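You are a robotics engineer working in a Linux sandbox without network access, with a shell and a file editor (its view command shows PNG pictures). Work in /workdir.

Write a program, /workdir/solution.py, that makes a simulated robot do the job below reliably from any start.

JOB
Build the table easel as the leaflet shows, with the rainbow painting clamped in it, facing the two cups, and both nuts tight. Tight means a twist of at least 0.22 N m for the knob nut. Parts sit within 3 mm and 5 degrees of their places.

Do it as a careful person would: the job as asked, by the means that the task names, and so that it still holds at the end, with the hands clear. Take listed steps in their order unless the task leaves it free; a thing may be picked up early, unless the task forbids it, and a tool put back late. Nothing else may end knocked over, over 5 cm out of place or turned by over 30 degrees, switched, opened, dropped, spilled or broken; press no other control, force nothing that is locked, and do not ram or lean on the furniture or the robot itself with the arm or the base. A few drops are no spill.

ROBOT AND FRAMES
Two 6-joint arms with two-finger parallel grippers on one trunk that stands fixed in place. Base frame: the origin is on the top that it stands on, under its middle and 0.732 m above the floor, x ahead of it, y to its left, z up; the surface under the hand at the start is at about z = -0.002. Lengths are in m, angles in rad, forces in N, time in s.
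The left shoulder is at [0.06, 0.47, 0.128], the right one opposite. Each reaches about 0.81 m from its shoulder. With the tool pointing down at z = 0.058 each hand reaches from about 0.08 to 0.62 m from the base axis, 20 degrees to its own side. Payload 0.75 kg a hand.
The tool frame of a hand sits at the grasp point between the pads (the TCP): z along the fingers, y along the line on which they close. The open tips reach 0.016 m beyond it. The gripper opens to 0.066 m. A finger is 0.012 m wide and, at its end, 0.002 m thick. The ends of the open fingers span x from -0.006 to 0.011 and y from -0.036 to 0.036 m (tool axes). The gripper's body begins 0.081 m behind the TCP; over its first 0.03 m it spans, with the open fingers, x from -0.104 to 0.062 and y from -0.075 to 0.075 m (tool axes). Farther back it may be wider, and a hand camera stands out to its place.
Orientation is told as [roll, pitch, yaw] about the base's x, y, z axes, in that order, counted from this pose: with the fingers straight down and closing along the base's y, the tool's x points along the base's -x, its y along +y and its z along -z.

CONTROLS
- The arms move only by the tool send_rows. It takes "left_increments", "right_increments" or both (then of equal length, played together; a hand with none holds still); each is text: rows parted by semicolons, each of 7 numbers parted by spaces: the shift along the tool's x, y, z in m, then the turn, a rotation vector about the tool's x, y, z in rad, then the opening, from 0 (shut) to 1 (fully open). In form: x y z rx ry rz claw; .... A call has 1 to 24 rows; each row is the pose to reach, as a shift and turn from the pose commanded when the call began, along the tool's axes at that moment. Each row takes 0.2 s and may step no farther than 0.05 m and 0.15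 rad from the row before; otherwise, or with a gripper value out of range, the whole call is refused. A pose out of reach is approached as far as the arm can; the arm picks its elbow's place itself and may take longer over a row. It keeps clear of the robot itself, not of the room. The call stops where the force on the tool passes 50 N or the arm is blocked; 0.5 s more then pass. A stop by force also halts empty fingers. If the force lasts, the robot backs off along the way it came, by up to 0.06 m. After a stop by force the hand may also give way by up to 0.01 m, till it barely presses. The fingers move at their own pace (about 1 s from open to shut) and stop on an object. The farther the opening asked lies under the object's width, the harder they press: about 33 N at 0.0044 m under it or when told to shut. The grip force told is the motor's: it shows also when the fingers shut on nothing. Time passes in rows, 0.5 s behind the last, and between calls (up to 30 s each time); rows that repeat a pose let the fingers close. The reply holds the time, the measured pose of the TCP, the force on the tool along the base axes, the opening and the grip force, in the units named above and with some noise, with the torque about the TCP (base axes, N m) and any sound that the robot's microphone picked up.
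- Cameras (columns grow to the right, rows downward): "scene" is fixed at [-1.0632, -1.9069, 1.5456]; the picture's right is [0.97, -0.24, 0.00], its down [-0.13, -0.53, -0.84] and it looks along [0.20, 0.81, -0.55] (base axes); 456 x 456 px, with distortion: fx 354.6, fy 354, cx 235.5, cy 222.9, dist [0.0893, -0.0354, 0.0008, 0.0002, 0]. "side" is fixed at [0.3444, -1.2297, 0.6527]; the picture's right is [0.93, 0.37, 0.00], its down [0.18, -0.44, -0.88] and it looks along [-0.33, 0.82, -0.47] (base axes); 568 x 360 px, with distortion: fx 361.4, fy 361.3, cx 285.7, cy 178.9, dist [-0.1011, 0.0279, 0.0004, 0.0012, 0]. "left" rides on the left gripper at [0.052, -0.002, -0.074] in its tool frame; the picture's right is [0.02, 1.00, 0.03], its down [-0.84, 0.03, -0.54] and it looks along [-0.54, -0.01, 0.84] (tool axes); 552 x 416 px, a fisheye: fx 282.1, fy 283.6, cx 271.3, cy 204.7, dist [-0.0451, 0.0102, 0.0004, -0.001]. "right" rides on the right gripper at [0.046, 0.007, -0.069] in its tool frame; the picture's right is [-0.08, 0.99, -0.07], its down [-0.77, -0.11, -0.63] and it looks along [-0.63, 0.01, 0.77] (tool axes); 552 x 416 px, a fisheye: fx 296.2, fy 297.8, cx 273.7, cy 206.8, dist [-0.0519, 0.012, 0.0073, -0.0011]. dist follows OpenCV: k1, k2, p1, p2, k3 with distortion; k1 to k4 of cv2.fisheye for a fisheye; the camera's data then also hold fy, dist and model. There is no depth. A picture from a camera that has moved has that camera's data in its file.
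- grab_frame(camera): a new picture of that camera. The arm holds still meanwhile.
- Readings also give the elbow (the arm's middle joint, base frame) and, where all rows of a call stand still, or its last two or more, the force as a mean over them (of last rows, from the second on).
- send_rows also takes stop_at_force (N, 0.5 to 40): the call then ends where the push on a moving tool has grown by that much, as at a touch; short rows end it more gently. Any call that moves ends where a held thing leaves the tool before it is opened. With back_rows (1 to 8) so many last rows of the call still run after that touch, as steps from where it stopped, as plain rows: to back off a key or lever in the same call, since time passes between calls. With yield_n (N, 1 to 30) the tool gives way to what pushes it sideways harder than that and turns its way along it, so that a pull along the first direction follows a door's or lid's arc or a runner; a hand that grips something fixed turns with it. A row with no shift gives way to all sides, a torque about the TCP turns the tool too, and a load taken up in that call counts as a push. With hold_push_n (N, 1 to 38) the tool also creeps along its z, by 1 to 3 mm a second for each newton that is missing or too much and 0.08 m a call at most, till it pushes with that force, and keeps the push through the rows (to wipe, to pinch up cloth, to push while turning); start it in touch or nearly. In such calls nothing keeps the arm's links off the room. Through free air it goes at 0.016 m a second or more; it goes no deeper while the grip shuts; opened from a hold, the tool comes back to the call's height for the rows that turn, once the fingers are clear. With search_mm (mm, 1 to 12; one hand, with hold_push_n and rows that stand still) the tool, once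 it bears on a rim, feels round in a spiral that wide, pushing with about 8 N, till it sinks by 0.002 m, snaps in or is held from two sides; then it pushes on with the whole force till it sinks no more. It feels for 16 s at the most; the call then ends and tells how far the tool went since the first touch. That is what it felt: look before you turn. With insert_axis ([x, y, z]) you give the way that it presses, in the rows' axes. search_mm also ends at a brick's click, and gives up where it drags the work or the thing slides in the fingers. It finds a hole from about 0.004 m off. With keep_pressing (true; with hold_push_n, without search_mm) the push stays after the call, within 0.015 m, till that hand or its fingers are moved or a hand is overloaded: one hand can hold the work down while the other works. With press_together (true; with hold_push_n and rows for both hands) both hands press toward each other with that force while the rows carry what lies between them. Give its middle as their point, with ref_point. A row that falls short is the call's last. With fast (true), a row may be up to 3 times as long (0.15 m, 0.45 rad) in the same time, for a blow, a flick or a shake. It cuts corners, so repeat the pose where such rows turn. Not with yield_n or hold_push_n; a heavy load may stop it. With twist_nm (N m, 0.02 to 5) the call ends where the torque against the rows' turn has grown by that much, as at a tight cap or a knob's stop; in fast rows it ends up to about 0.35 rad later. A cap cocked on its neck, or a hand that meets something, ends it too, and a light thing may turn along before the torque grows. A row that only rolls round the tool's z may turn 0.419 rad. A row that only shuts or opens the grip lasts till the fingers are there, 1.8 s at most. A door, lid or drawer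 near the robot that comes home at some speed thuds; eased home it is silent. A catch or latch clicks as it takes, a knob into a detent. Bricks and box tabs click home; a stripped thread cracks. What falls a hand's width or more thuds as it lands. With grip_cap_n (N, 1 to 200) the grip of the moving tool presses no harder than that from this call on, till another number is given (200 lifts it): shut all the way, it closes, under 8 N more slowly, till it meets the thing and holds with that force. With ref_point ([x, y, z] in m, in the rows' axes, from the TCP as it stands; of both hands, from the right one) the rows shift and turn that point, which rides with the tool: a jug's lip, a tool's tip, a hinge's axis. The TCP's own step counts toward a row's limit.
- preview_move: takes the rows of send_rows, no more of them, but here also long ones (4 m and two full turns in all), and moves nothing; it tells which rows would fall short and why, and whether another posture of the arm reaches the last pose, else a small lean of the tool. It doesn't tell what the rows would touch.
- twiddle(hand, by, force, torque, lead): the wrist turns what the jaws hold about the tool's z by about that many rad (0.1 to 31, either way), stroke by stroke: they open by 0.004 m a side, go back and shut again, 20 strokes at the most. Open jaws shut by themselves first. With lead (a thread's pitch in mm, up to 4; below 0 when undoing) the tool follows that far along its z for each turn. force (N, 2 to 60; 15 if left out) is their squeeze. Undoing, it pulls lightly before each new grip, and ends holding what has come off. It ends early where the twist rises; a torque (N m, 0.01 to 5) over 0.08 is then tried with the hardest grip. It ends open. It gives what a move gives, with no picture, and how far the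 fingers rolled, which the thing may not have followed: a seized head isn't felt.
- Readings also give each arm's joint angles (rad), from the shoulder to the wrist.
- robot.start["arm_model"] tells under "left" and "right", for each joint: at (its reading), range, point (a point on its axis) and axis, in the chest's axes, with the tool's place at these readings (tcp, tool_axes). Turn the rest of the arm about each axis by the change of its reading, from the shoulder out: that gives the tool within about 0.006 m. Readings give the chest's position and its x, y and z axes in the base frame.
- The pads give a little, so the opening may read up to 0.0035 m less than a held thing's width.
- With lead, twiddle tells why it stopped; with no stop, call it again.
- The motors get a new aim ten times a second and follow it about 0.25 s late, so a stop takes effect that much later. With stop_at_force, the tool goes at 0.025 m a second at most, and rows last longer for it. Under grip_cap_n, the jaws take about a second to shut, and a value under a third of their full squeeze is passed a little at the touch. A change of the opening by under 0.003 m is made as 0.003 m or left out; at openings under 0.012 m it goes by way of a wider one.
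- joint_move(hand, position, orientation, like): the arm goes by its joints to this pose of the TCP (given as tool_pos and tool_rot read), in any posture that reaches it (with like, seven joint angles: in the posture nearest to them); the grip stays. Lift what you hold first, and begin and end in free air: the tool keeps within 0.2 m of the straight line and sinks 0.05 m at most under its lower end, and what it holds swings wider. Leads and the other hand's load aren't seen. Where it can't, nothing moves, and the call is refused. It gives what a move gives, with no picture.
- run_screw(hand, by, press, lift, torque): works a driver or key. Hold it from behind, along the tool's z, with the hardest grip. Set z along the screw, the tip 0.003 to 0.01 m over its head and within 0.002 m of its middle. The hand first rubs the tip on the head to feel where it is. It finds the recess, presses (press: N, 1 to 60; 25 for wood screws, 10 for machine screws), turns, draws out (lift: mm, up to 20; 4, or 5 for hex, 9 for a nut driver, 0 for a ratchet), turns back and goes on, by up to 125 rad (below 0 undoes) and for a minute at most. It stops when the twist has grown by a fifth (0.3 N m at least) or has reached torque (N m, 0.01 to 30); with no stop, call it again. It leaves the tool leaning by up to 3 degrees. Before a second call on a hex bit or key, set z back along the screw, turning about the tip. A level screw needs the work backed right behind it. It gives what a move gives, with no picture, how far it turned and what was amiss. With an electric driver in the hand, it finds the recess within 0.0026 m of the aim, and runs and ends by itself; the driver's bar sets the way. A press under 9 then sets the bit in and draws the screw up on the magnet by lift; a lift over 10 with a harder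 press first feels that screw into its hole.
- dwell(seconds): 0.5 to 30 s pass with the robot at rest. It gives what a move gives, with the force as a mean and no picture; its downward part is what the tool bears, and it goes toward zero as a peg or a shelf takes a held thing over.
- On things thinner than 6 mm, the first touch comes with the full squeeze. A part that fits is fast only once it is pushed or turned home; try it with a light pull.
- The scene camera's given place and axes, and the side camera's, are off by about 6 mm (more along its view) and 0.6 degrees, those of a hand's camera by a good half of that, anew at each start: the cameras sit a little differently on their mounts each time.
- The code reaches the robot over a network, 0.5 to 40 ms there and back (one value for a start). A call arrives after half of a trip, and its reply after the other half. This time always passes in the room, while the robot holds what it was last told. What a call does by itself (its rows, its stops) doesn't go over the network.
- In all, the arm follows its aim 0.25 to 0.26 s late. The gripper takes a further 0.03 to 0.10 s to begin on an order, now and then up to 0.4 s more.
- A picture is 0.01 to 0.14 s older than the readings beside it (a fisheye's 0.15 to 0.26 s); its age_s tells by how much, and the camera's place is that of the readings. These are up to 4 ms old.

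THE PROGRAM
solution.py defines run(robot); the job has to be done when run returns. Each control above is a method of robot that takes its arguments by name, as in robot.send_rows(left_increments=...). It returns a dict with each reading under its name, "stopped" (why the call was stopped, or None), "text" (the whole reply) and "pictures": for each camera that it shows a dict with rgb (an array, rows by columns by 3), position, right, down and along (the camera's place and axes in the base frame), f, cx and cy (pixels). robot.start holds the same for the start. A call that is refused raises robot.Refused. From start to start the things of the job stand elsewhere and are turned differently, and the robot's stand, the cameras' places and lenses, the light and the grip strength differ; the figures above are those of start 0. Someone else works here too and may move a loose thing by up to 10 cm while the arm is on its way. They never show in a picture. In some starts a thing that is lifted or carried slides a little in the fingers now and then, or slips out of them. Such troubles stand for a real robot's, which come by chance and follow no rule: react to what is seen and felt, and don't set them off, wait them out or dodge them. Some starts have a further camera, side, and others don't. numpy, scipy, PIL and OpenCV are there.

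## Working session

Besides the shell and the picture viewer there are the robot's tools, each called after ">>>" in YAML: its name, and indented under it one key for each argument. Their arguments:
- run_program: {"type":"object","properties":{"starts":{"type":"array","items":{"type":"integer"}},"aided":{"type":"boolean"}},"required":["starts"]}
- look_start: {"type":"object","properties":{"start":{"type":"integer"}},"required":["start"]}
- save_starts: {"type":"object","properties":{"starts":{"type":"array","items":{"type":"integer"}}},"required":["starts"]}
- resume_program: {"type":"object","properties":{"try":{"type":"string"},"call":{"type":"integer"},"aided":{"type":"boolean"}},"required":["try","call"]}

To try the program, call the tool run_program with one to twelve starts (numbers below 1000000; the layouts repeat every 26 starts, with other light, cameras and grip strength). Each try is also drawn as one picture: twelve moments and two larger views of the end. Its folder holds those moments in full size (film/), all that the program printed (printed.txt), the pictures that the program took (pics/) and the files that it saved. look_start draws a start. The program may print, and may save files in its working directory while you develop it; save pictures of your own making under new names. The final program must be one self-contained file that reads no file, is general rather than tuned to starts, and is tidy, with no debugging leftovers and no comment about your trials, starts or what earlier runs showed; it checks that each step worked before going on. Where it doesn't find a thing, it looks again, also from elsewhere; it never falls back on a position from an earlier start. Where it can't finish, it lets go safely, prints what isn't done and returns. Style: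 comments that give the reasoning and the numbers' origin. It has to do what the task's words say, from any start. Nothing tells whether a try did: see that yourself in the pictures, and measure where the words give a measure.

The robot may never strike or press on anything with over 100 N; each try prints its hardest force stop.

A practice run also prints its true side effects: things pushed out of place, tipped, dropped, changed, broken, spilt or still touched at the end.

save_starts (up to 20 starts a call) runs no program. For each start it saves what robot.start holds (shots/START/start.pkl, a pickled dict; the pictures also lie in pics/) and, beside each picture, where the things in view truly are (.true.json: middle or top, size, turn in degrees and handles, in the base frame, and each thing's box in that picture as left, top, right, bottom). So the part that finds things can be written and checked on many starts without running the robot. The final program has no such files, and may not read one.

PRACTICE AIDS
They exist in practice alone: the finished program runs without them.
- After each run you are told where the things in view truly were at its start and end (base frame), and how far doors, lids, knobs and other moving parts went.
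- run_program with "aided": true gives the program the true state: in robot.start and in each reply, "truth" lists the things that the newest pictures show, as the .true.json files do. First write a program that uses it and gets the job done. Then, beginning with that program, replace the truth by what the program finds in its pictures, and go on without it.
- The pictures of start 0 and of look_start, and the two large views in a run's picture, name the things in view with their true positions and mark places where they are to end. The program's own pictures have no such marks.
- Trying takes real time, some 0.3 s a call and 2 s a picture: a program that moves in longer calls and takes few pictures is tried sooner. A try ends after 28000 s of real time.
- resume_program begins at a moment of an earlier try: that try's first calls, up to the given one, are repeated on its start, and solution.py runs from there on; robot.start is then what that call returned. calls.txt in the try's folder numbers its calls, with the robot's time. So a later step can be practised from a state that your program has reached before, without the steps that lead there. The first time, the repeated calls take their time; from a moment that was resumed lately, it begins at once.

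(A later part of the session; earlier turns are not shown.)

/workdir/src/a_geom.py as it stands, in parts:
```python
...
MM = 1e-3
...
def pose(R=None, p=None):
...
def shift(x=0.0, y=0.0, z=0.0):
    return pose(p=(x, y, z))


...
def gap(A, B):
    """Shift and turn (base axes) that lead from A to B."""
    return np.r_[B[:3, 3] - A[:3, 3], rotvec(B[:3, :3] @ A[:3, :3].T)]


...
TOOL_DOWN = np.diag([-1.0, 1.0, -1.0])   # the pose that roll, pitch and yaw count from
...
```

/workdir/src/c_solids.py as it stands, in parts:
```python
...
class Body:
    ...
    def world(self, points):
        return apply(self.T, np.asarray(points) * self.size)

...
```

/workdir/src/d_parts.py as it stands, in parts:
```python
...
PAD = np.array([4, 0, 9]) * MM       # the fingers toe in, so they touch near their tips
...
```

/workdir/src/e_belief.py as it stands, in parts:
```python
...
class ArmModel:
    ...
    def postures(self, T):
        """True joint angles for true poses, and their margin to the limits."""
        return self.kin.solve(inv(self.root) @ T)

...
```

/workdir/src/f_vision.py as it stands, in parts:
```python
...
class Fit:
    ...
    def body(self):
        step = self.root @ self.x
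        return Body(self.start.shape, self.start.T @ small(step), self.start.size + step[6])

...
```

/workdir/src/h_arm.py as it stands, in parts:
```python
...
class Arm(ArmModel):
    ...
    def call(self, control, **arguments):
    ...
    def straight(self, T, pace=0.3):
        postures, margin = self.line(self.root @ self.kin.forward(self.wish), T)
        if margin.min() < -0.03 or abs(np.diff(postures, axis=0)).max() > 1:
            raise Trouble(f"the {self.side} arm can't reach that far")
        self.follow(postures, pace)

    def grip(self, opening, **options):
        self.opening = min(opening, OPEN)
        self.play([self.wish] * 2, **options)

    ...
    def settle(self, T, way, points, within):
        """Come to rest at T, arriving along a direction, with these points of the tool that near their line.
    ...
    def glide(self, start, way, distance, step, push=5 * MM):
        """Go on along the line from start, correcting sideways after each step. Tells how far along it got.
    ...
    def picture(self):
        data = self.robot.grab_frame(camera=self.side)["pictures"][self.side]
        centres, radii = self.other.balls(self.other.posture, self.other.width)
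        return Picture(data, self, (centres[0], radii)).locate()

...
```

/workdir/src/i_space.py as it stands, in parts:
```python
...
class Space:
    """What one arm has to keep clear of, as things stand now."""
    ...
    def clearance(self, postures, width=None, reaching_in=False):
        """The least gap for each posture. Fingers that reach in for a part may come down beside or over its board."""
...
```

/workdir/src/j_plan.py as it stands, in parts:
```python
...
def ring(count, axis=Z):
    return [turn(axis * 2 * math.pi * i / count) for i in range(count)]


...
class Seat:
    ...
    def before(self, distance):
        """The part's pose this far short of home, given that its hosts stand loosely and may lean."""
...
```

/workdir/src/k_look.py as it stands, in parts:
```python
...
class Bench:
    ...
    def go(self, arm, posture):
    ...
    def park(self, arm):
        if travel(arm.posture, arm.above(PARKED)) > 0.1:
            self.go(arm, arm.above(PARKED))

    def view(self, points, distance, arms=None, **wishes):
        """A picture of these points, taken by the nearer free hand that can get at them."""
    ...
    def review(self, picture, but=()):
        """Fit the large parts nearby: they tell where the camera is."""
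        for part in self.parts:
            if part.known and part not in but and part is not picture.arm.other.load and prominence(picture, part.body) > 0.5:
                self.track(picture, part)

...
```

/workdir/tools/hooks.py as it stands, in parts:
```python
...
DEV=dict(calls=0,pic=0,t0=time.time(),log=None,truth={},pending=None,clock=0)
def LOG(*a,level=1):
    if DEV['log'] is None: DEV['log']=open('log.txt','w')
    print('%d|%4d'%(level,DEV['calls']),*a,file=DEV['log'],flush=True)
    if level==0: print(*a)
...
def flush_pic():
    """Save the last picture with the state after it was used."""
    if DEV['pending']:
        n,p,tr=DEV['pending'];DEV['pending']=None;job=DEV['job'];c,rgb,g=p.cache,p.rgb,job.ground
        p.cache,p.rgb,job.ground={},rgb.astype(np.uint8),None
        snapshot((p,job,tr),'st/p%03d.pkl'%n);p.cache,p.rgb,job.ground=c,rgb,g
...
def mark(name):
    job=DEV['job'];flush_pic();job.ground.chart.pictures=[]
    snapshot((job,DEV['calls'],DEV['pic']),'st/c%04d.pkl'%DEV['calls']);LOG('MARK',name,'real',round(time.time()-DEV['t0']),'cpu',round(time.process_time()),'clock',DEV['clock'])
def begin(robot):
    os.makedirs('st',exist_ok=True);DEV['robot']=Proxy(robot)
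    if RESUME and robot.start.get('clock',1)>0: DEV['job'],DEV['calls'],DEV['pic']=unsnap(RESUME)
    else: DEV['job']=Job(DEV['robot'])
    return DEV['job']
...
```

```bash
cd /workdir && export OMP_NUM_THREADS=1 OPENBLAS_NUM_THREADS=1; cat > tools/lgs <<'EOF'
#!/bin/bash
/workdir/tools/lg "$@" | sed -E 's/([0-9]\.[0-9]{2})[0-9]+/\1/g' | cut -c1-150 | awk '/PIC/{printf "[%s%s] ",$3,substr($4,1,1);next}/ settle /{printf "s%s(%s) ",$3,$4;next}/insert miss/{printf "m%s/d%s ",$4,$7;next}{$1=$1;print}'
EOF
chmod +x tools/lgs; tools/lgs 022
```

```text
621 MARK painting real 384 cpu 1 clock 0
[99l] 623 fetch painting direct 0.46 by table 4.05 here 0.11 finish 0.26
623 take left painting [ 0. 0. 40.] [-0.26 0. -0.97] [-0.97 0. 0.26]
[100l] s2(1.1) [101l] 636 gone 18.5 width 0.01
[102l] [103l] m2.6/d2.39 s1(0.7) [104r] m0.9/d0.64 s6(0.7) [105r] m2.6/d0.9 s1(0.5) [106r] m1.3/d0.95 s4(0.2) [107r] m2.0/d0.65 s1(0.3) 674 entered 10.2 of 14.2
[108r] 675 blocked at [ 0.44 0.28 -10.11 -5.41 -4.86 3.06] [2.8, -7.5, 7.6]
[109l] m3.4/d0.73 s2(0.4) [110r] m0.7/d0.5 s8(0.8) 700 entered 11.7 of 14.2
[111r] 701 blocked at [ -0.06 -0.05 -10.61 -2.55 -0.9 -0.14] [1.5, -5.4, 5.2]
[112l] m3.2/d0.65 s1(0.2) [113r] m2.4/d1.82 s3(0.4) [114r] m0.6/d0.54 720 entered 14.6 of 14.2
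722 short 1.1
[115l] 729 SEATED painting 0.67 [ 1.56 -1.15 -0.38 5.22 34.24 -0.24]
729 MARK clamp bar real 568 cpu 14 clock 1166.1
[116r] 732 fetch clamp bar direct 0.61 by table 4.54 here 0.17 finish 0.18
732 take right clamp bar [ 0. -13. 11.06] [ 0.5 0. -0.87] [-0.87 0. -0.5 ]
[117r] s2(1.0) [118r] 742 gone 17.5 width 0.05
[119r] [120r] m1.0/d1.17 s2(1.4) [121l] m3.0/d0.72 s4(0.5) [122l] m0.8/d0.67 s5(0.5) 773 entered 11.9 of 39.5
[123l] 774 blocked at [ -0.78 0.54 -10.69 1.18 0.4 -2.18] [2.9, 4.6, 3.3]
[124r] m0.6/d0.95 [125l] m0.5/d0.83 [126l] m0.6/d0.67 798 entered 39.7 of 39.5
803 short -0.3
[127l] 809 SEATED clamp bar 0.83 [ 1.87 0.18 1.35 -0.61 20.94 1.19]
809 MARK head rail real 687 cpu 20 clock 1301.4
[128r] 814 fetch head rail direct 0.77 by table 4.43 here 0.47 finish 0.15
814 take right head rail [0. 0. 5.36] [ 0.5 -0. -0.87] [-0.87 0. -0.5 ]
[129r] s5(0.7) [130r] 829 gone 18.2 width 0.02
[131r] [132r] m1.1/d0.78 s1(1.2) [133l] m1.5/d0.59 s6(0.6) [134l] m0.5/d0.7 853 entered 7.7 of 8.1
859 short 0.3
[135l] 864 SEATED head rail 0.91 [ 1.58 -0.48 1.25 -3.17 -2.94 3.65]
864 MARK nut real 765 cpu 24 clock 1402.1
[136l] 868 fetch nut direct 0.86 by table 4.50 here 0.45 finish 0.24
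868 take left nut [0. 0. 4.56] [ 0. 0.5 -0.87] [0. 0.87 0.5 ]
[137l] s3(0.5) [138l] 880 gone 18.0 width 0.02
[139l] [140l] m3.2/d1.07 s1(0.9) [141r] m0.2/d0.74 s1(0.4) [142r] m1.1/d0.57 s6(0.3) 904 entered 5.2 of 3.0
905 short 10.0
[143r] 910 SEATED nut 0.23 [ 2.57 -0.02 0.45 -0. 0. 0. ]
910 MARK nut real 843 cpu 29 clock 1484.9
[144l] 955 fetch nut direct 0.90 by table 4.66 here 0.60 finish 0.24
955 take left nut [0. 0. 4.69] [ 0. 0.71 -0.71] [0. 0.71 0.71]
[145l] s2(0.8) [146l] 966 gone 19.2 width 0.02
[147l] [148l] m1.2/d1.06 s1(0.9) [149r] m1.8/d1.13 s1(0.3) [150r] m2.4/d0.89 s6(0.5) [151r] m0.8/d0.91 s2(0.4) [152r] m0.2/d0.74 995 entered 3.3 of 3.0
998 short 6.8
[153l] 1004 SEATED nut 0.68 [ 1.75 -1.14 7.02 -27.24 18.53 -2.21]
1004 MARK cup real 947 cpu 35 clock 1595.4
[154r] 1007 fetch cup direct 1.27 by table 4.34 here 0.21 finish 0.32
1007 take right cup [ 0. 0. 20.] [-0.43 -0.25 -0.87] [-0.75 -0.43 0.5 ]
[155r] s1(0.8) [156r] 1017 gone 19.0 width 0.03
[157r] [158r] m3.4/d2.48 s3(0.5) [159l] m0.6/d1.44 [160l] m0.6/d1.45 [161l] m0.6/d0.7 1032 entered 3.9 of 4.1
1039 short -0.0
[162l] 1045 SEATED cup 0.64 [ 0.03 0.7 0.24 -3.89 5.34 0.04]
1045 MARK cup real 1014 cpu 40 clock 1666.2
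[163r] 1049 fetch cup direct 0.56 by table 4.07 here 0.21 finish 0.34
1049 take right cup [ 0. 0. 20.] [-0.26 0. -0.97] [-0.97 0. 0.26]
[164r] s3(1.2) [165r] 1061 gone 19.0 width 0.03
[166r] 1063 Traceback (most recent call last):
```

```bash
cd /workdir
cat > exp/j3.py <<'EOF'
def run(robot):
    job=begin(robot)
    try:
        for seat in job.steps[7]:
            part=seat.part
            best=None
            for arm in job.arms:
                space=Space(arm,job.ground,but=[part],other_arm=False)
                tools=np.array([pose(r[:3,:3]@TOOL_DOWN,seat.before(0)[:3,3]+12*MM*Z) for r in ring(24)])
                q,m=arm.postures(tools);q2,m2=arm.postures(shift(z=.025)@tools)
                LOG(arm.side,m.max(),m2.max(),space.clearance(q,.045,True)*1e3)
                k=np.argmin(abs(q[:,5]))
                if best is None or m2[k]>best[0]: best=m2[k],arm,tools[k,:3,:3]
            _,arm,R=best
            T=lambda up: pose(R,seat.before(0)[:3,3]+(12*MM+up)*Z)
            job.park(arm.other);arm.grip(.044);job.go(arm,arm.postures(T(.025))[0])
            for i in range(2):
                job.review(arm.picture());arm.settle(T(.022),-Z,[PAD],.5*MM)
            LOG(arm.glide(T(.022),-Z,.019,5*MM))
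            def look():
                arm.other.picture();LOG([(t['name'],t['centre'],t['yaw']) for t in DEV['truth'] if t['name'] in('knob nut','easel base')],'tool',gap(T(0),arm.T)*1e3,arm.q[5],arm.width)
            job.view(part.body.world(part.shape.sparse),.3,[arm.other],elevation=(0,40));look();mark('at nut')
            for by in (3,6,12,20,20):
                o=arm.call('twiddle',hand=arm.side,by=by,lead=1.0,torque=0.3,force=20);look()
            arm.grip(.044);arm.straight(T(.025))
    except Exception: LOG(traceback.format_exc()[-500:],level=0)
    flush_pic()
EOF
tools/res 022 1004 exp/j3.py
```

```text
2186 lines
```

>>> resume_program:
  try: "022_start9"
  call: 1004
  aided: true

```text
start 9: the program ran to its end; ended at 1714 s after 66 calls; force stops 0; side effects: the hand isn't clear of ea nut0; picture: runs/023_start9/film.png
truly, at the start (base frame, m): easel base middle [0.289, 0.021, 0.012], turned 108.0 degrees; upright middle [0.324, 0.325, 0.019], turned -36.0 degrees; upright middle [0.359, 0.308, 0.019], turned 49.0 degrees; ledge peg middle [0.197, -0.338, 0.009], turned -135.0 degrees; ledge peg middle [0.153, -0.273, 0.009], turned -31.0 degrees; foot rail middle [0.245, 0.292, 0.001], turned -88.0 degrees; ledge middle [0.305, -0.208, 0.01], turned -84.0 degrees; rainbow painting middle [0.446, 0.331, 0.053], turned 97.0 degrees; clamp bar middle [0.455, -0.233, 0.007], turned -99.0 degrees; head rail middle [0.485, -0.417, -0.001], turned -42.0 degrees; steel cup middle [0.339, -0.351, 0.009], turned -36.0 degrees; steel cup middle [0.322, -0.551, 0.009], turned -60.0 degrees; knob nut middle [0.059, 0.313, 0.0], turned -24.0 degrees; knob nut middle [0.08, 0.213, 0.0], turned 28.0 degrees; leaflet middle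 [0.615, -0.01, 0.132], turned -85.0 degrees; top block middle [0.333, -0.614, 0.003], turned -74.0 degrees
truly, at the end (base frame, m): easel base middle [0.253, 0.007, 0.012], turned 94.0 degrees; upright middle [0.229, 0.069, 0.128], turned -86.0 degrees; upright middle [0.238, -0.057, 0.128], turned -86.0 degrees; ledge peg middle [0.238, -0.071, 0.07], turned 3.0 degrees; ledge peg middle [0.227, 0.083, 0.07], turned 1.0 degrees; foot rail middle [0.232, 0.006, 0.038], turned 94.0 degrees; ledge middle [0.246, 0.007, 0.093], turned 94.0 degrees; rainbow painting middle [0.254, 0.006, 0.143], turned 94.0 degrees; clamp bar middle [0.248, 0.007, 0.197], turned 94.0 degrees; head rail middle [0.234, 0.006, 0.235], turned -85.0 degrees; steel cup middle [0.339, -0.351, 0.009], turned -36.0 degrees; steel cup middle [0.322, -0.551, 0.009], turned -60.0 degrees; knob nut middle [0.23, 0.069, 0.255], turned 133.0 degrees; knob nut middle [0.239, -0.057, 0.255], turned -148.0 degrees; clamp rest middle [0.464, -0.213, -0.001], turned -85.0 degrees; leaflet middle [0.615, -0.01, 0.132], turned -85.0 degrees
```

```bash
cd /workdir && grep -v "^2" runs/023_start9/log.txt | grep -v PIC | cut -c1-420; sed -n '1020,1034p' runs/023_start9/calls.txt
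```

```text
1|1004 left -0.37048193475065405 -0.46392869450744323 [-9.74 -9.57 -9.74 -9.66 -8.37 -3.23  0.05  0.11 -2.82 -7.36 -9.91 -9.76 -9.85 -9.69 -9.6  -9.77 -5.52 -1.54  0.62 -1.   -4.95 -9.97 -9.82 -9.88]
1|1004 right 0.31662472371692824 0.24519396317056869 [1.36 1.21 1.25 2.1  2.59 5.52 8.76 7.7  3.95 2.83 1.44 1.7  1.57 1.42 1.28 1.3  1.65 5.49 8.79 7.75 4.19 1.79 1.34 1.52]
1|1013 settle 5 0.4 0.1
1|1015 settle 1 0.5 0.3
1|1019 0.019876964531368224
1|1024 [('easel base', [0.253, 0.007, 0.012], 94.0), ('knob nut', [0.23, 0.069, 0.255], 133.0), ('knob nut', [0.239, -0.057, 0.255], -148.0)] tool [   50.88  -499.49    33.36    -2.05    -4.69 -1397.43] -0.042 0.0441
1|1024 MARK at nut real 509 cpu 2 clock 1633.8
1|1025 SAID twiddle ['fingers rolled: 0.0', 'strokes: 0', 'stopped: the jaws are shut, and hold nothing'] the jaws are shut, and hold nothing
1|1026 [('easel base', [0.253, 0.007, 0.012], 94.0), ('knob nut', [0.23, 0.069, 0.255], 133.0), ('knob nut', [0.239, -0.057, 0.255], -148.0)] tool [   50.4   -499.84    33.86    -1.32    -6.71 -1394.43] -0.047 0.0002
1|1027 SAID twiddle ['fingers rolled: 0.0', 'strokes: 0', 'stopped: the jaws are shut, and hold nothing'] the jaws are shut, and hold nothing
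1|1028 [('easel base', [0.253, 0.007, 0.012], 94.0), ('knob nut', [0.23, 0.069, 0.255], 133.0), ('knob nut', [0.239, -0.057, 0.255], -148.0)] tool [   50.4   -499.84    33.86    -1.32    -6.71 -1394.43] -0.047 0.0002
1|1029 SAID twiddle ['fingers rolled: 0.0', 'strokes: 0', 'stopped: the jaws are shut, and hold nothing'] the jaws are shut, and hold nothing
1|1030 [('easel base', [0.253, 0.007, 0.012], 94.0), ('knob nut', [0.23, 0.069, 0.255], 133.0), ('knob nut', [0.239, -0.057, 0.255], -148.0)] tool [   50.4   -499.84    33.86    -1.32    -6.71 -1394.43] -0.047 0.0002
1|1031 SAID twiddle ['fingers rolled: 0.0', 'strokes: 0', 'stopped: the jaws are shut, and hold nothing'] the jaws are shut, and hold nothing
1|1032 [('easel base', [0.253, 0.007, 0.012], 94.0), ('knob nut', [0.23, 0.069, 0.255], 133.0), ('knob nut', [0.239, -0.057, 0.255], -148.0)] tool [   50.4   -499.84    33.86    -1.32    -6.71 -1394.43] -0.047 0.0002
1|1033 SAID twiddle ['fingers rolled: 0.0', 'strokes: 0', 'stopped: the jaws are shut, and hold nothing'] the jaws are shut, and hold nothing
1|1034 [('easel base', [0.253, 0.007, 0.012], 94.0), ('knob nut', [0.23, 0.069, 0.255], 133.0), ('knob nut', [0.239, -0.057, 0.255], -148.0)] tool [   50.4   -499.84    33.86    -1.32    -6.71 -1394.43] -0.047 0.0002
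1|1038 left 0.3463512164855622 0.2793138291199321 [3.19 3.28 3.32 3.61 3.8  6.25 9.1  8.98 5.62 3.15 3.2  3.25 3.38 3.52 3.34 3.59 3.74 6.95 9.78 8.21 5.24 3.82 3.38 3.24]
1|1038 right -0.39128511483927086 -0.4849030327363806 [ -6.62  -9.15 -10.01 -10.01 -10.06  -9.85  -6.28  -6.48  -9.41  -9.92 -10.03  -9.96 -10.07  -9.97 -10.04 -10.03  -9.99  -8.16  -5.86  -7.37  -9.87  -9.98 -10.05 -10.05]
1|1045 settle 1 0.4 1.2
1|1047 settle 1 0.4 0.8
1|1051 0.018680780489333748
1|1056 [('easel base', [0.253, 0.007, 0.012], 94.0), ('knob nut', [0.23, 0.069, 0.255], 133.0), ('knob nut', [0.239, -0.057, 0.255], -148.0)] tool [  62.28  493.02   28.69    2.02    4.37 1390.61] 0.045 0.0441
1|1056 MARK at nut real 545 cpu 4 clock 1690.1
1|1057 SAID twiddle ['fingers rolled: 0.0', 'strokes: 0', 'stopped: the jaws are shut, and hold nothing'] the jaws are shut, and hold nothing
1|1058 [('easel base', [0.253, 0.007, 0.012], 94.0), ('knob nut', [0.23, 0.069, 0.255], 133.0), ('knob nut', [0.239, -0.057, 0.255], -148.0)] tool [  61.15  493.98   29.2     1.04    4.71 1394.41] 0.047 0.0
1|1059 SAID twiddle ['fingers rolled: 0.0', 'strokes: 0', 'stopped: the jaws are shut, and hold nothing'] the jaws are shut, and hold nothing
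1|1060 [('easel base', [0.253, 0.007, 0.012], 94.0), ('knob nut', [0.23, 0.069, 0.255], 133.0), ('knob nut', [0.239, -0.057, 0.255], -148.0)] tool [  61.15  493.98   29.2     1.04    4.71 1394.41] 0.047 0.0
1|1061 SAID twiddle ['fingers rolled: 0.0', 'strokes: 0', 'stopped: the jaws are shut, and hold nothing'] the jaws are shut, and hold nothing
1|1062 [('easel base', [0.253, 0.007, 0.012], 94.0), ('knob nut', [0.23, 0.069, 0.255], 133.0), ('knob nut', [0.239, -0.057, 0.255], -148.0)] tool [  61.15  493.98   29.2     1.04    4.71 1394.41] 0.047 0.0
1|1063 SAID twiddle ['fingers rolled: 0.0', 'strokes: 0', 'stopped: the jaws are shut, and hold nothing'] the jaws are shut, and hold nothing
1|1064 [('easel base', [0.253, 0.007, 0.012], 94.0), ('knob nut', [0.23, 0.069, 0.255], 133.0), ('knob nut', [0.239, -0.057, 0.255], -148.0)] tool [  61.15  493.98   29.2     1.04    4.71 1394.41] 0.047 0.0
1|1065 SAID twiddle ['fingers rolled: 0.0', 'strokes: 0', 'stopped: the jaws are shut, and hold nothing'] the jaws are shut, and hold nothing
1|1066 [('easel base', [0.253, 0.007, 0.012], 94.0), ('knob nut', [0.23, 0.069, 0.255], 133.0), ('knob nut', [0.239, -0.057, 0.255], -148.0)] tool [  61.15  493.98   29.2     1.04    4.71 1394.41] 0.047 0.0
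1020 1626.3 s send_rows
1021 1630.1 s send_rows
1022 1633.8 s send_rows
1023 1633.8 s grab_frame
1024 1633.9 s grab_frame
1025 1637.1 s twiddle
1026 1637.1 s grab_frame
1027 1639.1 s twiddle
1028 1639.2 s grab_frame
1029 1641.2 s twiddle
1030 1641.2 s grab_frame
1031 1643.2 s twiddle
1032 1643.3 s grab_frame
1033 1645.3 s twiddle
1034 1645.3 s grab_frame
```

```bash
cd /workdir && wc -l src/*.py && ls tools exp
```

```text
   132 src/a_geom.py
    83 src/b_kin.py
   141 src/c_solids.py
    62 src/d_parts.py
   208 src/e_belief.py
   336 src/f_vision.py
   209 src/g_find.py
   165 src/h_arm.py
   126 src/i_space.py
   226 src/j_plan.py
   147 src/k_look.py
   165 src/l_hand.py
    99 src/m_job.py
  2099 total
exp:
cal4.py
common.py
e1.py
e2.py
e3.py
e4.py
e5.py
e6.py
j1.py
j2.py
j3.py
old_kin.py
phys.py
s1.py

tools:
build.py
dev.py
ed.py
hooks.py
lg
lgs
mk.sh
off.py
res
sheet.py
truth.py
view.py
```

```bash
cd /workdir && cat src/a_geom.py src/b_kin.py src/c_solids.py src/d_parts.py
```

```text
import itertools
import math

import cv2
import numpy as np
from scipy import ndimage
from scipy.sparse.csgraph import dijkstra
from scipy.spatial import ConvexHull
from scipy.spatial.distance import cdist
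from scipy.spatial.transform import Rotation

# ----------------------------------------------------------------------------
# Poses (4 x 4 matrices)
# ----------------------------------------------------------------------------

X, Y, Z = np.eye(3)
MM = 1e-3
DEG = math.pi / 180


def unit(v):
    v = np.asarray(v, float)
    return v / np.maximum(np.linalg.norm(v, axis=-1, keepdims=True), 1e-12)


def norm(v):
    return float(np.linalg.norm(v))


def rot(vector):
    return cv2.Rodrigues(np.asarray(vector, float))[0]


def rots(vectors):
    return Rotation.from_rotvec(vectors).as_matrix()


def rotvec(R):
    return Rotation.from_matrix(R[:3, :3]).as_rotvec()


def pose(R=None, p=None):
    T = np.eye(4)
    if R is not None:
        T[:3, :3] = R
    if p is not None:
        T[:3, 3] = p
    return T


def shift(x=0.0, y=0.0, z=0.0):
    return pose(p=(x, y, z))


def turn(vector):
    return pose(rot(vector))


def inv(T):
    return pose(T[:3, :3].T, -T[:3, :3].T @ T[:3, 3])


def apply(T, points):
    return np.asarray(points, float) @ T[:3, :3].T + T[:3, 3]


def moved(T, by):
    """T shifted along the base axes."""
    return pose(T[:3, :3], T[:3, 3] + by)


def gap(A, B):
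    """Shift and turn (base axes) that lead from A to B."""
    return np.r_[B[:3, 3] - A[:3, 3], rotvec(B[:3, :3] @ A[:3, :3].T)]


def nudged(T, step):
    """T after a shift and a turn about its own origin, both in base axes."""
    return pose(rot(step[3:]) @ T[:3, :3], T[:3, 3] + step[:3])


def between(A, B, t):
    return nudged(A, gap(A, B) * t)


def wrap(angle):
    return (angle + math.pi) % (2 * math.pi) - math.pi


def heading(v):
    return math.atan2(v[1], v[0])


def frame(z, x):
    """Rotation with this z axis, and its x axis as near to x as can be."""
    z = unit(z)
    y = unit(np.cross(z, x))
    return np.column_stack([np.cross(y, z), y, z])


def twists(T):
    """6 x 6: small shifts and turns along T's own axes, as twists about the origin."""
    R = T[:3, :3]
    return np.block([[R, np.cross(T[:3, 3], R.T).T], [0 * R, R]])


def spread(mm, degrees, at=np.eye(4)):
    """Covariance of a pose that is this unsure along and about the axes of a frame."""
    J = twists(at) * np.r_[np.ones(3) * mm * MM, np.ones(3) * degrees * DEG]
    return J @ J.T


def seek(cost, guesses, scatter, random):
    """Random search for the least cost: keep the best guesses, scatter ever more closely about them."""
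    for share in np.geomspace(1, 0.1, 8):
        best = guesses[np.argsort(cost(guesses))[:60]]
        guesses = np.vstack([best, np.repeat(best, 25, 0) + share * random.normal(0, scatter, (25 * len(best), len(scatter)))])
    return guesses[cost(guesses).argmin()]


TOOL_DOWN = np.diag([-1.0, 1.0, -1.0])   # the pose that roll, pitch and yaw count from


def from_rpy(rpy):
    return Rotation.from_euler("xyz", rpy).as_matrix() @ TOOL_DOWN


def to_rpy(T):
    R = T[:3, :3] @ TOOL_DOWN
    yaw = math.atan2(R[1, 0], R[0, 0])
    R = rot(-yaw * Z) @ R
    return [math.atan2(-R[1, 2], R[1, 1]), math.atan2(-R[2, 0], R[0, 0]), yaw]


# ----------------------------------------------------------------------------
# Kinematics
# ----------------------------------------------------------------------------

class Kinematics:
    """Closed-form model of one arm, measured off robot.start["arm_model"].

    Angles q are the six true joints, all counted as on the right arm (the left
    is its mirror image): waist, shoulder, elbow, forearm roll, wrist pitch, roll.
    """

    JOINTS = [0, 1, 3, 4, 5, 6]          # the third of the seven readings is rigid

    def __init__(self, model, chest):
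        point, axis = np.array(model["point"]), np.array(model["axis"])
        mirror = np.sign(axis[0, 2])
        self.sign = np.array([mirror, 1, 1, mirror, 1, mirror])
        self.shoulder = point[1] + chest
        upper, fore = point[3] - point[1], point[5] - point[3]
        self.upper, self.fore = norm(upper), norm(fore)
        self.hand = norm(model["tcp"] - point[5])
        self.low, self.high = np.array(model["range"])[self.JOINTS].T
        q = self.from_reading(model["at"])
        out = np.array([math.cos(q[0]), math.sin(q[0]), 0])
        self.bend = math.atan2(upper @ out, upper[2]) - q[1]    # the upper arm is cranked

    def from_reading(self, angles):
        return np.array(angles)[self.JOINTS] * self.sign

    def to_reading(self, q):
        return np.insert(q * self.sign, 2, 0.0).tolist()

    def chain(self, q):
        """Tool pose, elbow, wrist and the six axes, for one posture or a stack of them."""
        def about(axis, angle):
            return rots(np.multiply.outer(angle, axis))

        q = np.asarray(q).T
        waist = about(Z, q[0])
        elbow = self.shoulder + waist @ about(Y, q[1] + self.bend) @ Z * self.upper
        fore = waist @ about(Y, q[1] + q[2])
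        wrist = elbow + fore @ Z * self.fore
        rolled = fore @ about(Z, q[3])
        R = rolled @ about(Y, q[4]) @ about(Z, q[5])
        T = np.zeros(R.shape[:-2] + (4, 4))
        T[..., :3, :3], T[..., :3, 3], T[..., 3, 3] = R, wrist + R @ Z * self.hand, 1
        return T, elbow, wrist, [waist @ Z, waist @ Y, waist @ Y, fore @ Z, rolled @ Y, R @ Z]

    def forward(self, q):
        return self.chain(q)[0]

    def joint_twists(self, q):
        """6 x 6: what a small turn of each joint does, as a twist about the origin."""
        _, elbow, wrist, axes = self.chain(q)
        points = [self.shoulder, self.shoulder, elbow, wrist, wrist, wrist]
        return np.c_[np.cross(points, axes), axes].T

    def elbow_room(self, T):
        """Below zero where the robot may refuse to bring the hand this near to its own foot (mapped with preview_move)."""
        return np.linalg.norm(T[..., :3, 3] - 0.08 * T[..., :3, 2] - self.shoulder + 0.09 * Z, axis=-1) - 0.215

    def solve(self, T):
        """Joint angles (elbow up, wrist bent forward) for one pose or a stack of them, and the margin
        in rad to the nearest limit; the margin is below zero out of reach."""
        R = T[..., :3, :3]
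        w = T[..., :3, 3] - self.hand * R[..., 2] - self.shoulder
        waist = np.arctan2(w[..., 1], w[..., 0])
        out = np.hypot(w[..., 0], w[..., 1])
        cosine = (out ** 2 + w[..., 2] ** 2 - self.upper ** 2 - self.fore ** 2) / (2 * self.upper * self.fore)
        fold = np.arccos(np.clip(cosine, -1, 1))
        lean = np.arctan2(out, w[..., 2]) - np.arctan2(self.fore * np.sin(fold), self.upper + self.fore * np.cos(fold))
        cw, sw, cf, sf = np.cos(waist), np.sin(waist), np.cos(lean + fold), np.sin(lean + fold)
        fore = np.stack([np.stack([cw * cf, sw * cf, -sf], -1), np.stack([-sw, cw, 0 * sw], -1),
                         np.stack([cw * sf, sw * sf, cf], -1)], -2)
        W = fore @ R
        q = np.stack([waist, lean - self.bend, fold + self.bend, np.arctan2(W[..., 1, 2], W[..., 0, 2]),
                      np.arccos(np.clip(W[..., 2, 2], -1, 1)), np.arctan2(W[..., 2, 1], -W[..., 2, 0])], -1)
        margin = np.minimum(q - self.low, self.high - q).min(-1)
        # With the arm or the wrist nearly straight, small moves need large joint turns: limits too.
        margin = np.minimum(margin, (q[..., 4] - 0.15) / 2)
        return q, np.minimum(margin, np.where(cosine < 1, (fold - 0.15) / 2, 0.925 - cosine))


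# ----------------------------------------------------------------------------
# Shapes: convex solids less convex holes
# ----------------------------------------------------------------------------

NOTHING, WOOD, BROWN, RED, BLACK, STEEL, YELLOW, BLUE, PALE = range(9)


class Solid:
    """The convex hull of corners given in mm."""

    def __init__(self, corners, stuff=NOTHING):
        self.corners = np.array(corners, float) * MM
        self.planes = np.unique(ConvexHull(self.corners).equations.round(7) + 0.0, axis=0)
        self.low, self.high = self.corners.min(0), self.corners.max(0)
        self.stuff = stuff

    def distance(self, points):
        """Below zero inside; outside, a lower bound of the true distance."""
        beyond = np.linalg.norm(points - np.clip(points, self.low, self.high), axis=-1)
        planar = (points @ self.planes[:, :3].T + self.planes[:, 3]).max(-1)
        return np.where(beyond > 0, np.maximum(beyond, planar), planar)

    def edges(self):
        """Both ends and both face normals of each edge."""
        on = abs(self.corners @ self.planes[:, :3].T + self.planes[:, 3]) < 1e-6
        for i, j in zip(*np.nonzero(np.triu(on.T.astype(int) @ on == 2, 1))):
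            yield *self.corners[on[:, i] & on[:, j]], self.planes[[i, j], :3]


def box(x, y, z, stuff=NOTHING):
    """Each side is a range, or a half width about zero."""
    return Solid(list(itertools.product(*[(-s, s) if np.isscalar(s) else s for s in (x, y, z)])), stuff)


def rod(centre, rings, stuff=NOTHING, axis=2, sides=20):
    """A turned shape: rings of (place along the axis, radius) about centre."""
    a = np.arange(sides) * 2 * math.pi / sides
    grow = 2 / (1 + math.cos(math.pi / sides))      # the polygon straddles the circle
    points = np.vstack([np.c_[grow * r * np.cos(a), grow * r * np.sin(a), 0 * a + h] for h, r in rings])
    return Solid(np.roll(points, axis + 1, 1) + centre, stuff)


class Shape:
    def __init__(self, solids, holes=(), step=2 * MM):
        self.solids, self.holes = list(solids), list(holes)
        self.corners = np.vstack([s.corners for s in solids])
        self.low, self.high = self.corners.min(0), self.corners.max(0)
        self.middle, self.radius = (self.low + self.high) / 2, norm(self.high - self.low) / 2
        self.stuffs = np.array([s.stuff for s in solids])
        self._sample_edges(step)
        rim = np.vstack([self.corners, self.points])
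        self.sparse = rim[np.unique((rim // (10 * MM)), axis=0, return_index=True)[1]]

    def distance(self, points):
        """Distance to the solids, holes ignored."""
        return np.min([s.distance(points) for s in self.solids], 0)

    def holds(self, points):
        inside = self.distance(points) < 0
        for hole in self.holes:
            inside &= hole.distance(points) > 0
        return inside

    def _sample_edges(self, step):
        """Points on the convex edges: where just one of the four quarters round an edge is filled."""
        points, along, faces = [], [], []
        for solid in self.solids + self.holes:
            for a, b, normals in solid.edges():
                n = max(1, round(norm(b - a) / step))
                points.append(a + np.outer((np.arange(n) + 0.5) / n, b - a))
                along.append(np.tile(unit(b - a), (n, 1)))
                faces.append(np.tile(normals, (n, 1, 1)))
        points, along, faces = np.vstack(points), np.vstack(along), np.vstack(faces)
        signs = np.array([[1, 1], [1, -1], [-1, 1], [-1, -1]])
        ways = np.linalg.pinv(faces)
        filled = np.array([self.holds(points + 0.05 * MM * unit(ways @ s)) for s in signs])
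        keep = filled.sum(0) == 1
        self.points, self.along = points[keep], along[keep]
        self.faces = (-faces * signs[filled.argmax(0)][:, :, None])[keep]

    def cast(self, origin, rays):
        """First hit of each ray: distance, stuff, face normal, and whether it is a hole's wall."""
        def span(solid):
            speed = rays @ solid.planes[:, :3].T
            at = -(solid.planes[:, :3] @ origin + solid.planes[:, 3]) / np.where(speed == 0, 1e-12, speed)
            enter, leave = np.where(speed < 0, at, -np.inf), np.where(speed < 0, np.inf, at)
            return enter.max(1), leave.min(1), solid.planes[enter.argmax(1), :3], -solid.planes[leave.argmin(1), :3]

        n = len(rays)
        depth, stuff, normal, sunk = np.full(n, np.inf), np.zeros(n, int), np.zeros((n, 3)), np.zeros(n, bool)
        holes = [span(hole) for hole in self.holes]
        for solid in self.solids:
            enter, leave, face, _ = span(solid)
            wall = np.zeros(n, bool)
            for first, last, _, inner in holes:
                through = (first - 1e-5 < enter) & (enter < last) & (first < last)
                enter, face[through] = np.where(through, last, enter), inner[through]
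                wall |= through
            hit = (enter < leave - 1e-5) & (enter > 0) & (enter < depth)
            depth[hit], stuff[hit], normal[hit], sunk[hit] = enter[hit], solid.stuff, face[hit], wall[hit]
        return depth, stuff, normal, sunk


class Body:
    """A shape at a pose and size."""

    def __init__(self, shape, T, size=1.0):
        self.shape, self.T, self.size = shape, T, size

    def world(self, points):
        return apply(self.T, np.asarray(points) * self.size)

    def local(self, points):
        return (points - self.T[:3, 3]) @ self.T[:3, :3] / self.size

    @property
    def middle(self):
        return self.world(self.shape.middle)

    def distance(self, points):
        return self.shape.distance(self.local(points)) * self.size


def cast(bodies, origin, rays):
    """Shape.cast over several bodies; also tells which body was hit (-1: none)."""
    n = len(rays)
    depth, stuff, normal = np.full(n, np.inf), np.zeros(n, int), np.zeros((n, 3))
    sunk, which = np.zeros(n, bool), np.full(n, -1)
    for i, body in enumerate(bodies):
        start, ways = body.local(origin), rays @ body.T[:3, :3] + 1e-12
        a, b = (body.shape.low - start) / ways, (body.shape.high - start) / ways
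        near = np.flatnonzero(np.maximum(np.minimum(a, b).max(1), 0) <= np.maximum(a, b).min(1))
        if len(near):
            d, s, f, w = body.shape.cast(start, ways[near])
            first = d * body.size < depth[near]
            k = near[first]
            depth[k], stuff[k], sunk[k], which[k] = d[first] * body.size, s[first], w[first], i
            normal[k] = f[first] @ body.T[:3, :3].T
    return depth, stuff, normal, sunk, which


# ----------------------------------------------------------------------------
# The kit and the gripper. Sizes in mm, measured in close-up pictures; the whole
# kit is scaled by one factor that is estimated along with everything else.
# Easel axes: x along the rails, the cups toward -y, z up.
# ----------------------------------------------------------------------------

POSTS = (-62, 62)          # the uprights' places along every rail
BEAM_TOP, SOCKET_FLOOR = 36, 6
SHOULDER, STUD_TIP, PEG_HOLE = 225, 254, 69      # along an upright, from its foot
RECESSES, RECESS_FLOOR, TRAY_TOP = ((-40, -78), (40, -78)), 6, 14


def slots(half_x, half_y, z):
    return [box((x - half_x, x + half_x), half_y, z) for x in POSTS]


def tapered(rings, stuff):
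    """A bar along z through rings of (z, half width in x, half width in y)."""
    return Solid([(a * x, b * y, z) for z, x, y in rings for a in (-1, 1) for b in (-1, 1)], stuff)


BASE = Shape([box(100, 30, (0, BEAM_TOP), WOOD), box(78.5, (-108, -30), (0, TRAY_TOP), WOOD),
              box((-100, -78.5), (-112, 70), (0, 20), WOOD), box((78.5, 100), (-112, 70), (0, 20), WOOD)],
             slots(10.4, 7.4, (SOCKET_FLOOR, BEAM_TOP))
             + [rod((x, y, 0), [(RECESS_FLOOR, 19), (TRAY_TOP, 19)], sides=32) for x, y in RECESSES])
UPRIGHT = Shape([tapered([(0, 8, 5), (2, 10, 7), (SHOULDER - 5, 10, 7), (SHOULDER, 7, 4.5)], WOOD),
                 rod(0, [(SHOULDER, 2.9), (STUD_TIP - 3, 2.9), (STUD_TIP, 0.8)], STEEL)],
                [rod((0, 0, PEG_HOLE), [(-10, 3), (10, 3)], axis=0)])
FOOT_RAIL = Shape([box(84, 16, 8, BROWN)], slots(10.9, 7.9, 8))
PEG = Shape([rod(0, [(-24, 8), (0, 8)], BROWN), rod(0, [(0, 2.4), (17, 2.4), (19, 1.3)], YELLOW)])
LEDGE = Shape([box(84, (-11, 14), (0, 32), WOOD), box(84, (-40, -11), (0, 14), WOOD),
               box(84, (-40, -29), (14, 21), WOOD)], slots(10.5, 7.5, (0, 32)))
PAINTING = Shape([box(63.5, 7.8, 51, BLACK), box(63.5, (7.8, 8), 51, PALE), box(63.5, (-8, -7.8), (34, 51), BLACK)]
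                 + [box(x, (-8, -7.8), (-51, 34), hue)
                    for x, hue in (((-63.5, -21), YELLOW), ((-21, 25), RED), ((25, 63.5), BLUE))])
CLAMP_BAR = Shape([box(84, (-40, 14), (0, 12), RED), box(48, (-40, -32), (-10, 0), RED)], slots(11, 8, (0, 12)))
HEAD_RAIL = Shape([box(80, 13, 6, WOOD)], [rod((x, 0, 0), [(-6, 4.3), (6, 4.3)]) for x in POSTS])
NUT = Shape([rod(0, [(-7, 15.1), (7, 15.1)], BLACK, sides=36)], [rod(0, [(-7, 3.2), (7, 3.2)])])
CUP = Shape([rod(0, [(0, 18), (30, 18)], STEEL, sides=36)], [rod(0, [(2, 16.8), (30, 16.8)], sides=36)])

# The leaflet leans back by 30 degrees from its front edge and shows drawings in four columns and three rows.
LEAFLET = Shape([Solid([(x, y, z) for x in (-212, 212) for y, z in ((0, 0), (152, 268), (162, 268), (196, 0))], PALE)])
DRAWING_COLUMNS, DRAWING_HEIGHTS = np.array([-150, -50, 50, 150]) * MM, np.array([42, 116, 181]) * MM

# A finger as rings of (z, x from, x to, y from, y to) in tool axes, y counted from its pad.
FINGER = np.array([(16, -1, 10.5, -0.5, 2), (-20, -14.5, 17, 3, 18), (-45, -24, 28, 5, 28),
                   (-73, -30, 24, 7, 31)]) * MM
FINGER_EDGES = np.array([[(10, 0, 15.3), (-0.5, 0, 15.3)], [(-0.5, 0, 15.3), (-26.2, 7.1, -55)],
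                         [(19.6, 21.5, -34), (10, -0.3, 15.3)]]) * MM    # its outline as its camera sees it
PAD = np.array([4, 0, 9]) * MM       # the fingers toe in, so they touch near their tips

# The same and the rest of the hand as balls (x, y, z, radius), for keeping clear of things.
FINGER_BALLS = np.array([(0.5, 1.3, 14.5, 1.5), (8.5, 1.3, 14.5, 1.5), (-1, 3, 9, 2.6), (8.5, 3, 9, 2.6),
                         (-3, 5, 2, 4), (8, 5, 2, 4), (-6, 8, -8, 6), (8.5, 8, -8, 6), (-9, 11, -20, 8.5),
                         (9, 11, -20, 8.5), (-13, 15, -36, 11.5), (12, 15, -36, 11.5),
                         (-13, 19, -56, 14), (13, 19, -56, 14)]) * MM
HAND_BALLS = np.array([(x, y, -86, 16) for x in (-9, 9) for y in np.linspace(-64, 64, 8)]
                      + [(0, 0, -116, 26), (0, 0, -150, 32), (0, 0, -188, 37), (-34, 0, -100, 16),
                         (-42, 0, -124, 18), (-68, 0, -122, 20), (32, 0, -85, 7)]
                      + [(x, y, z, 15) for x, z in ((-76, -116), (-98, -109), (-102, -127)) for y in (-11, 11)]) * MM
```

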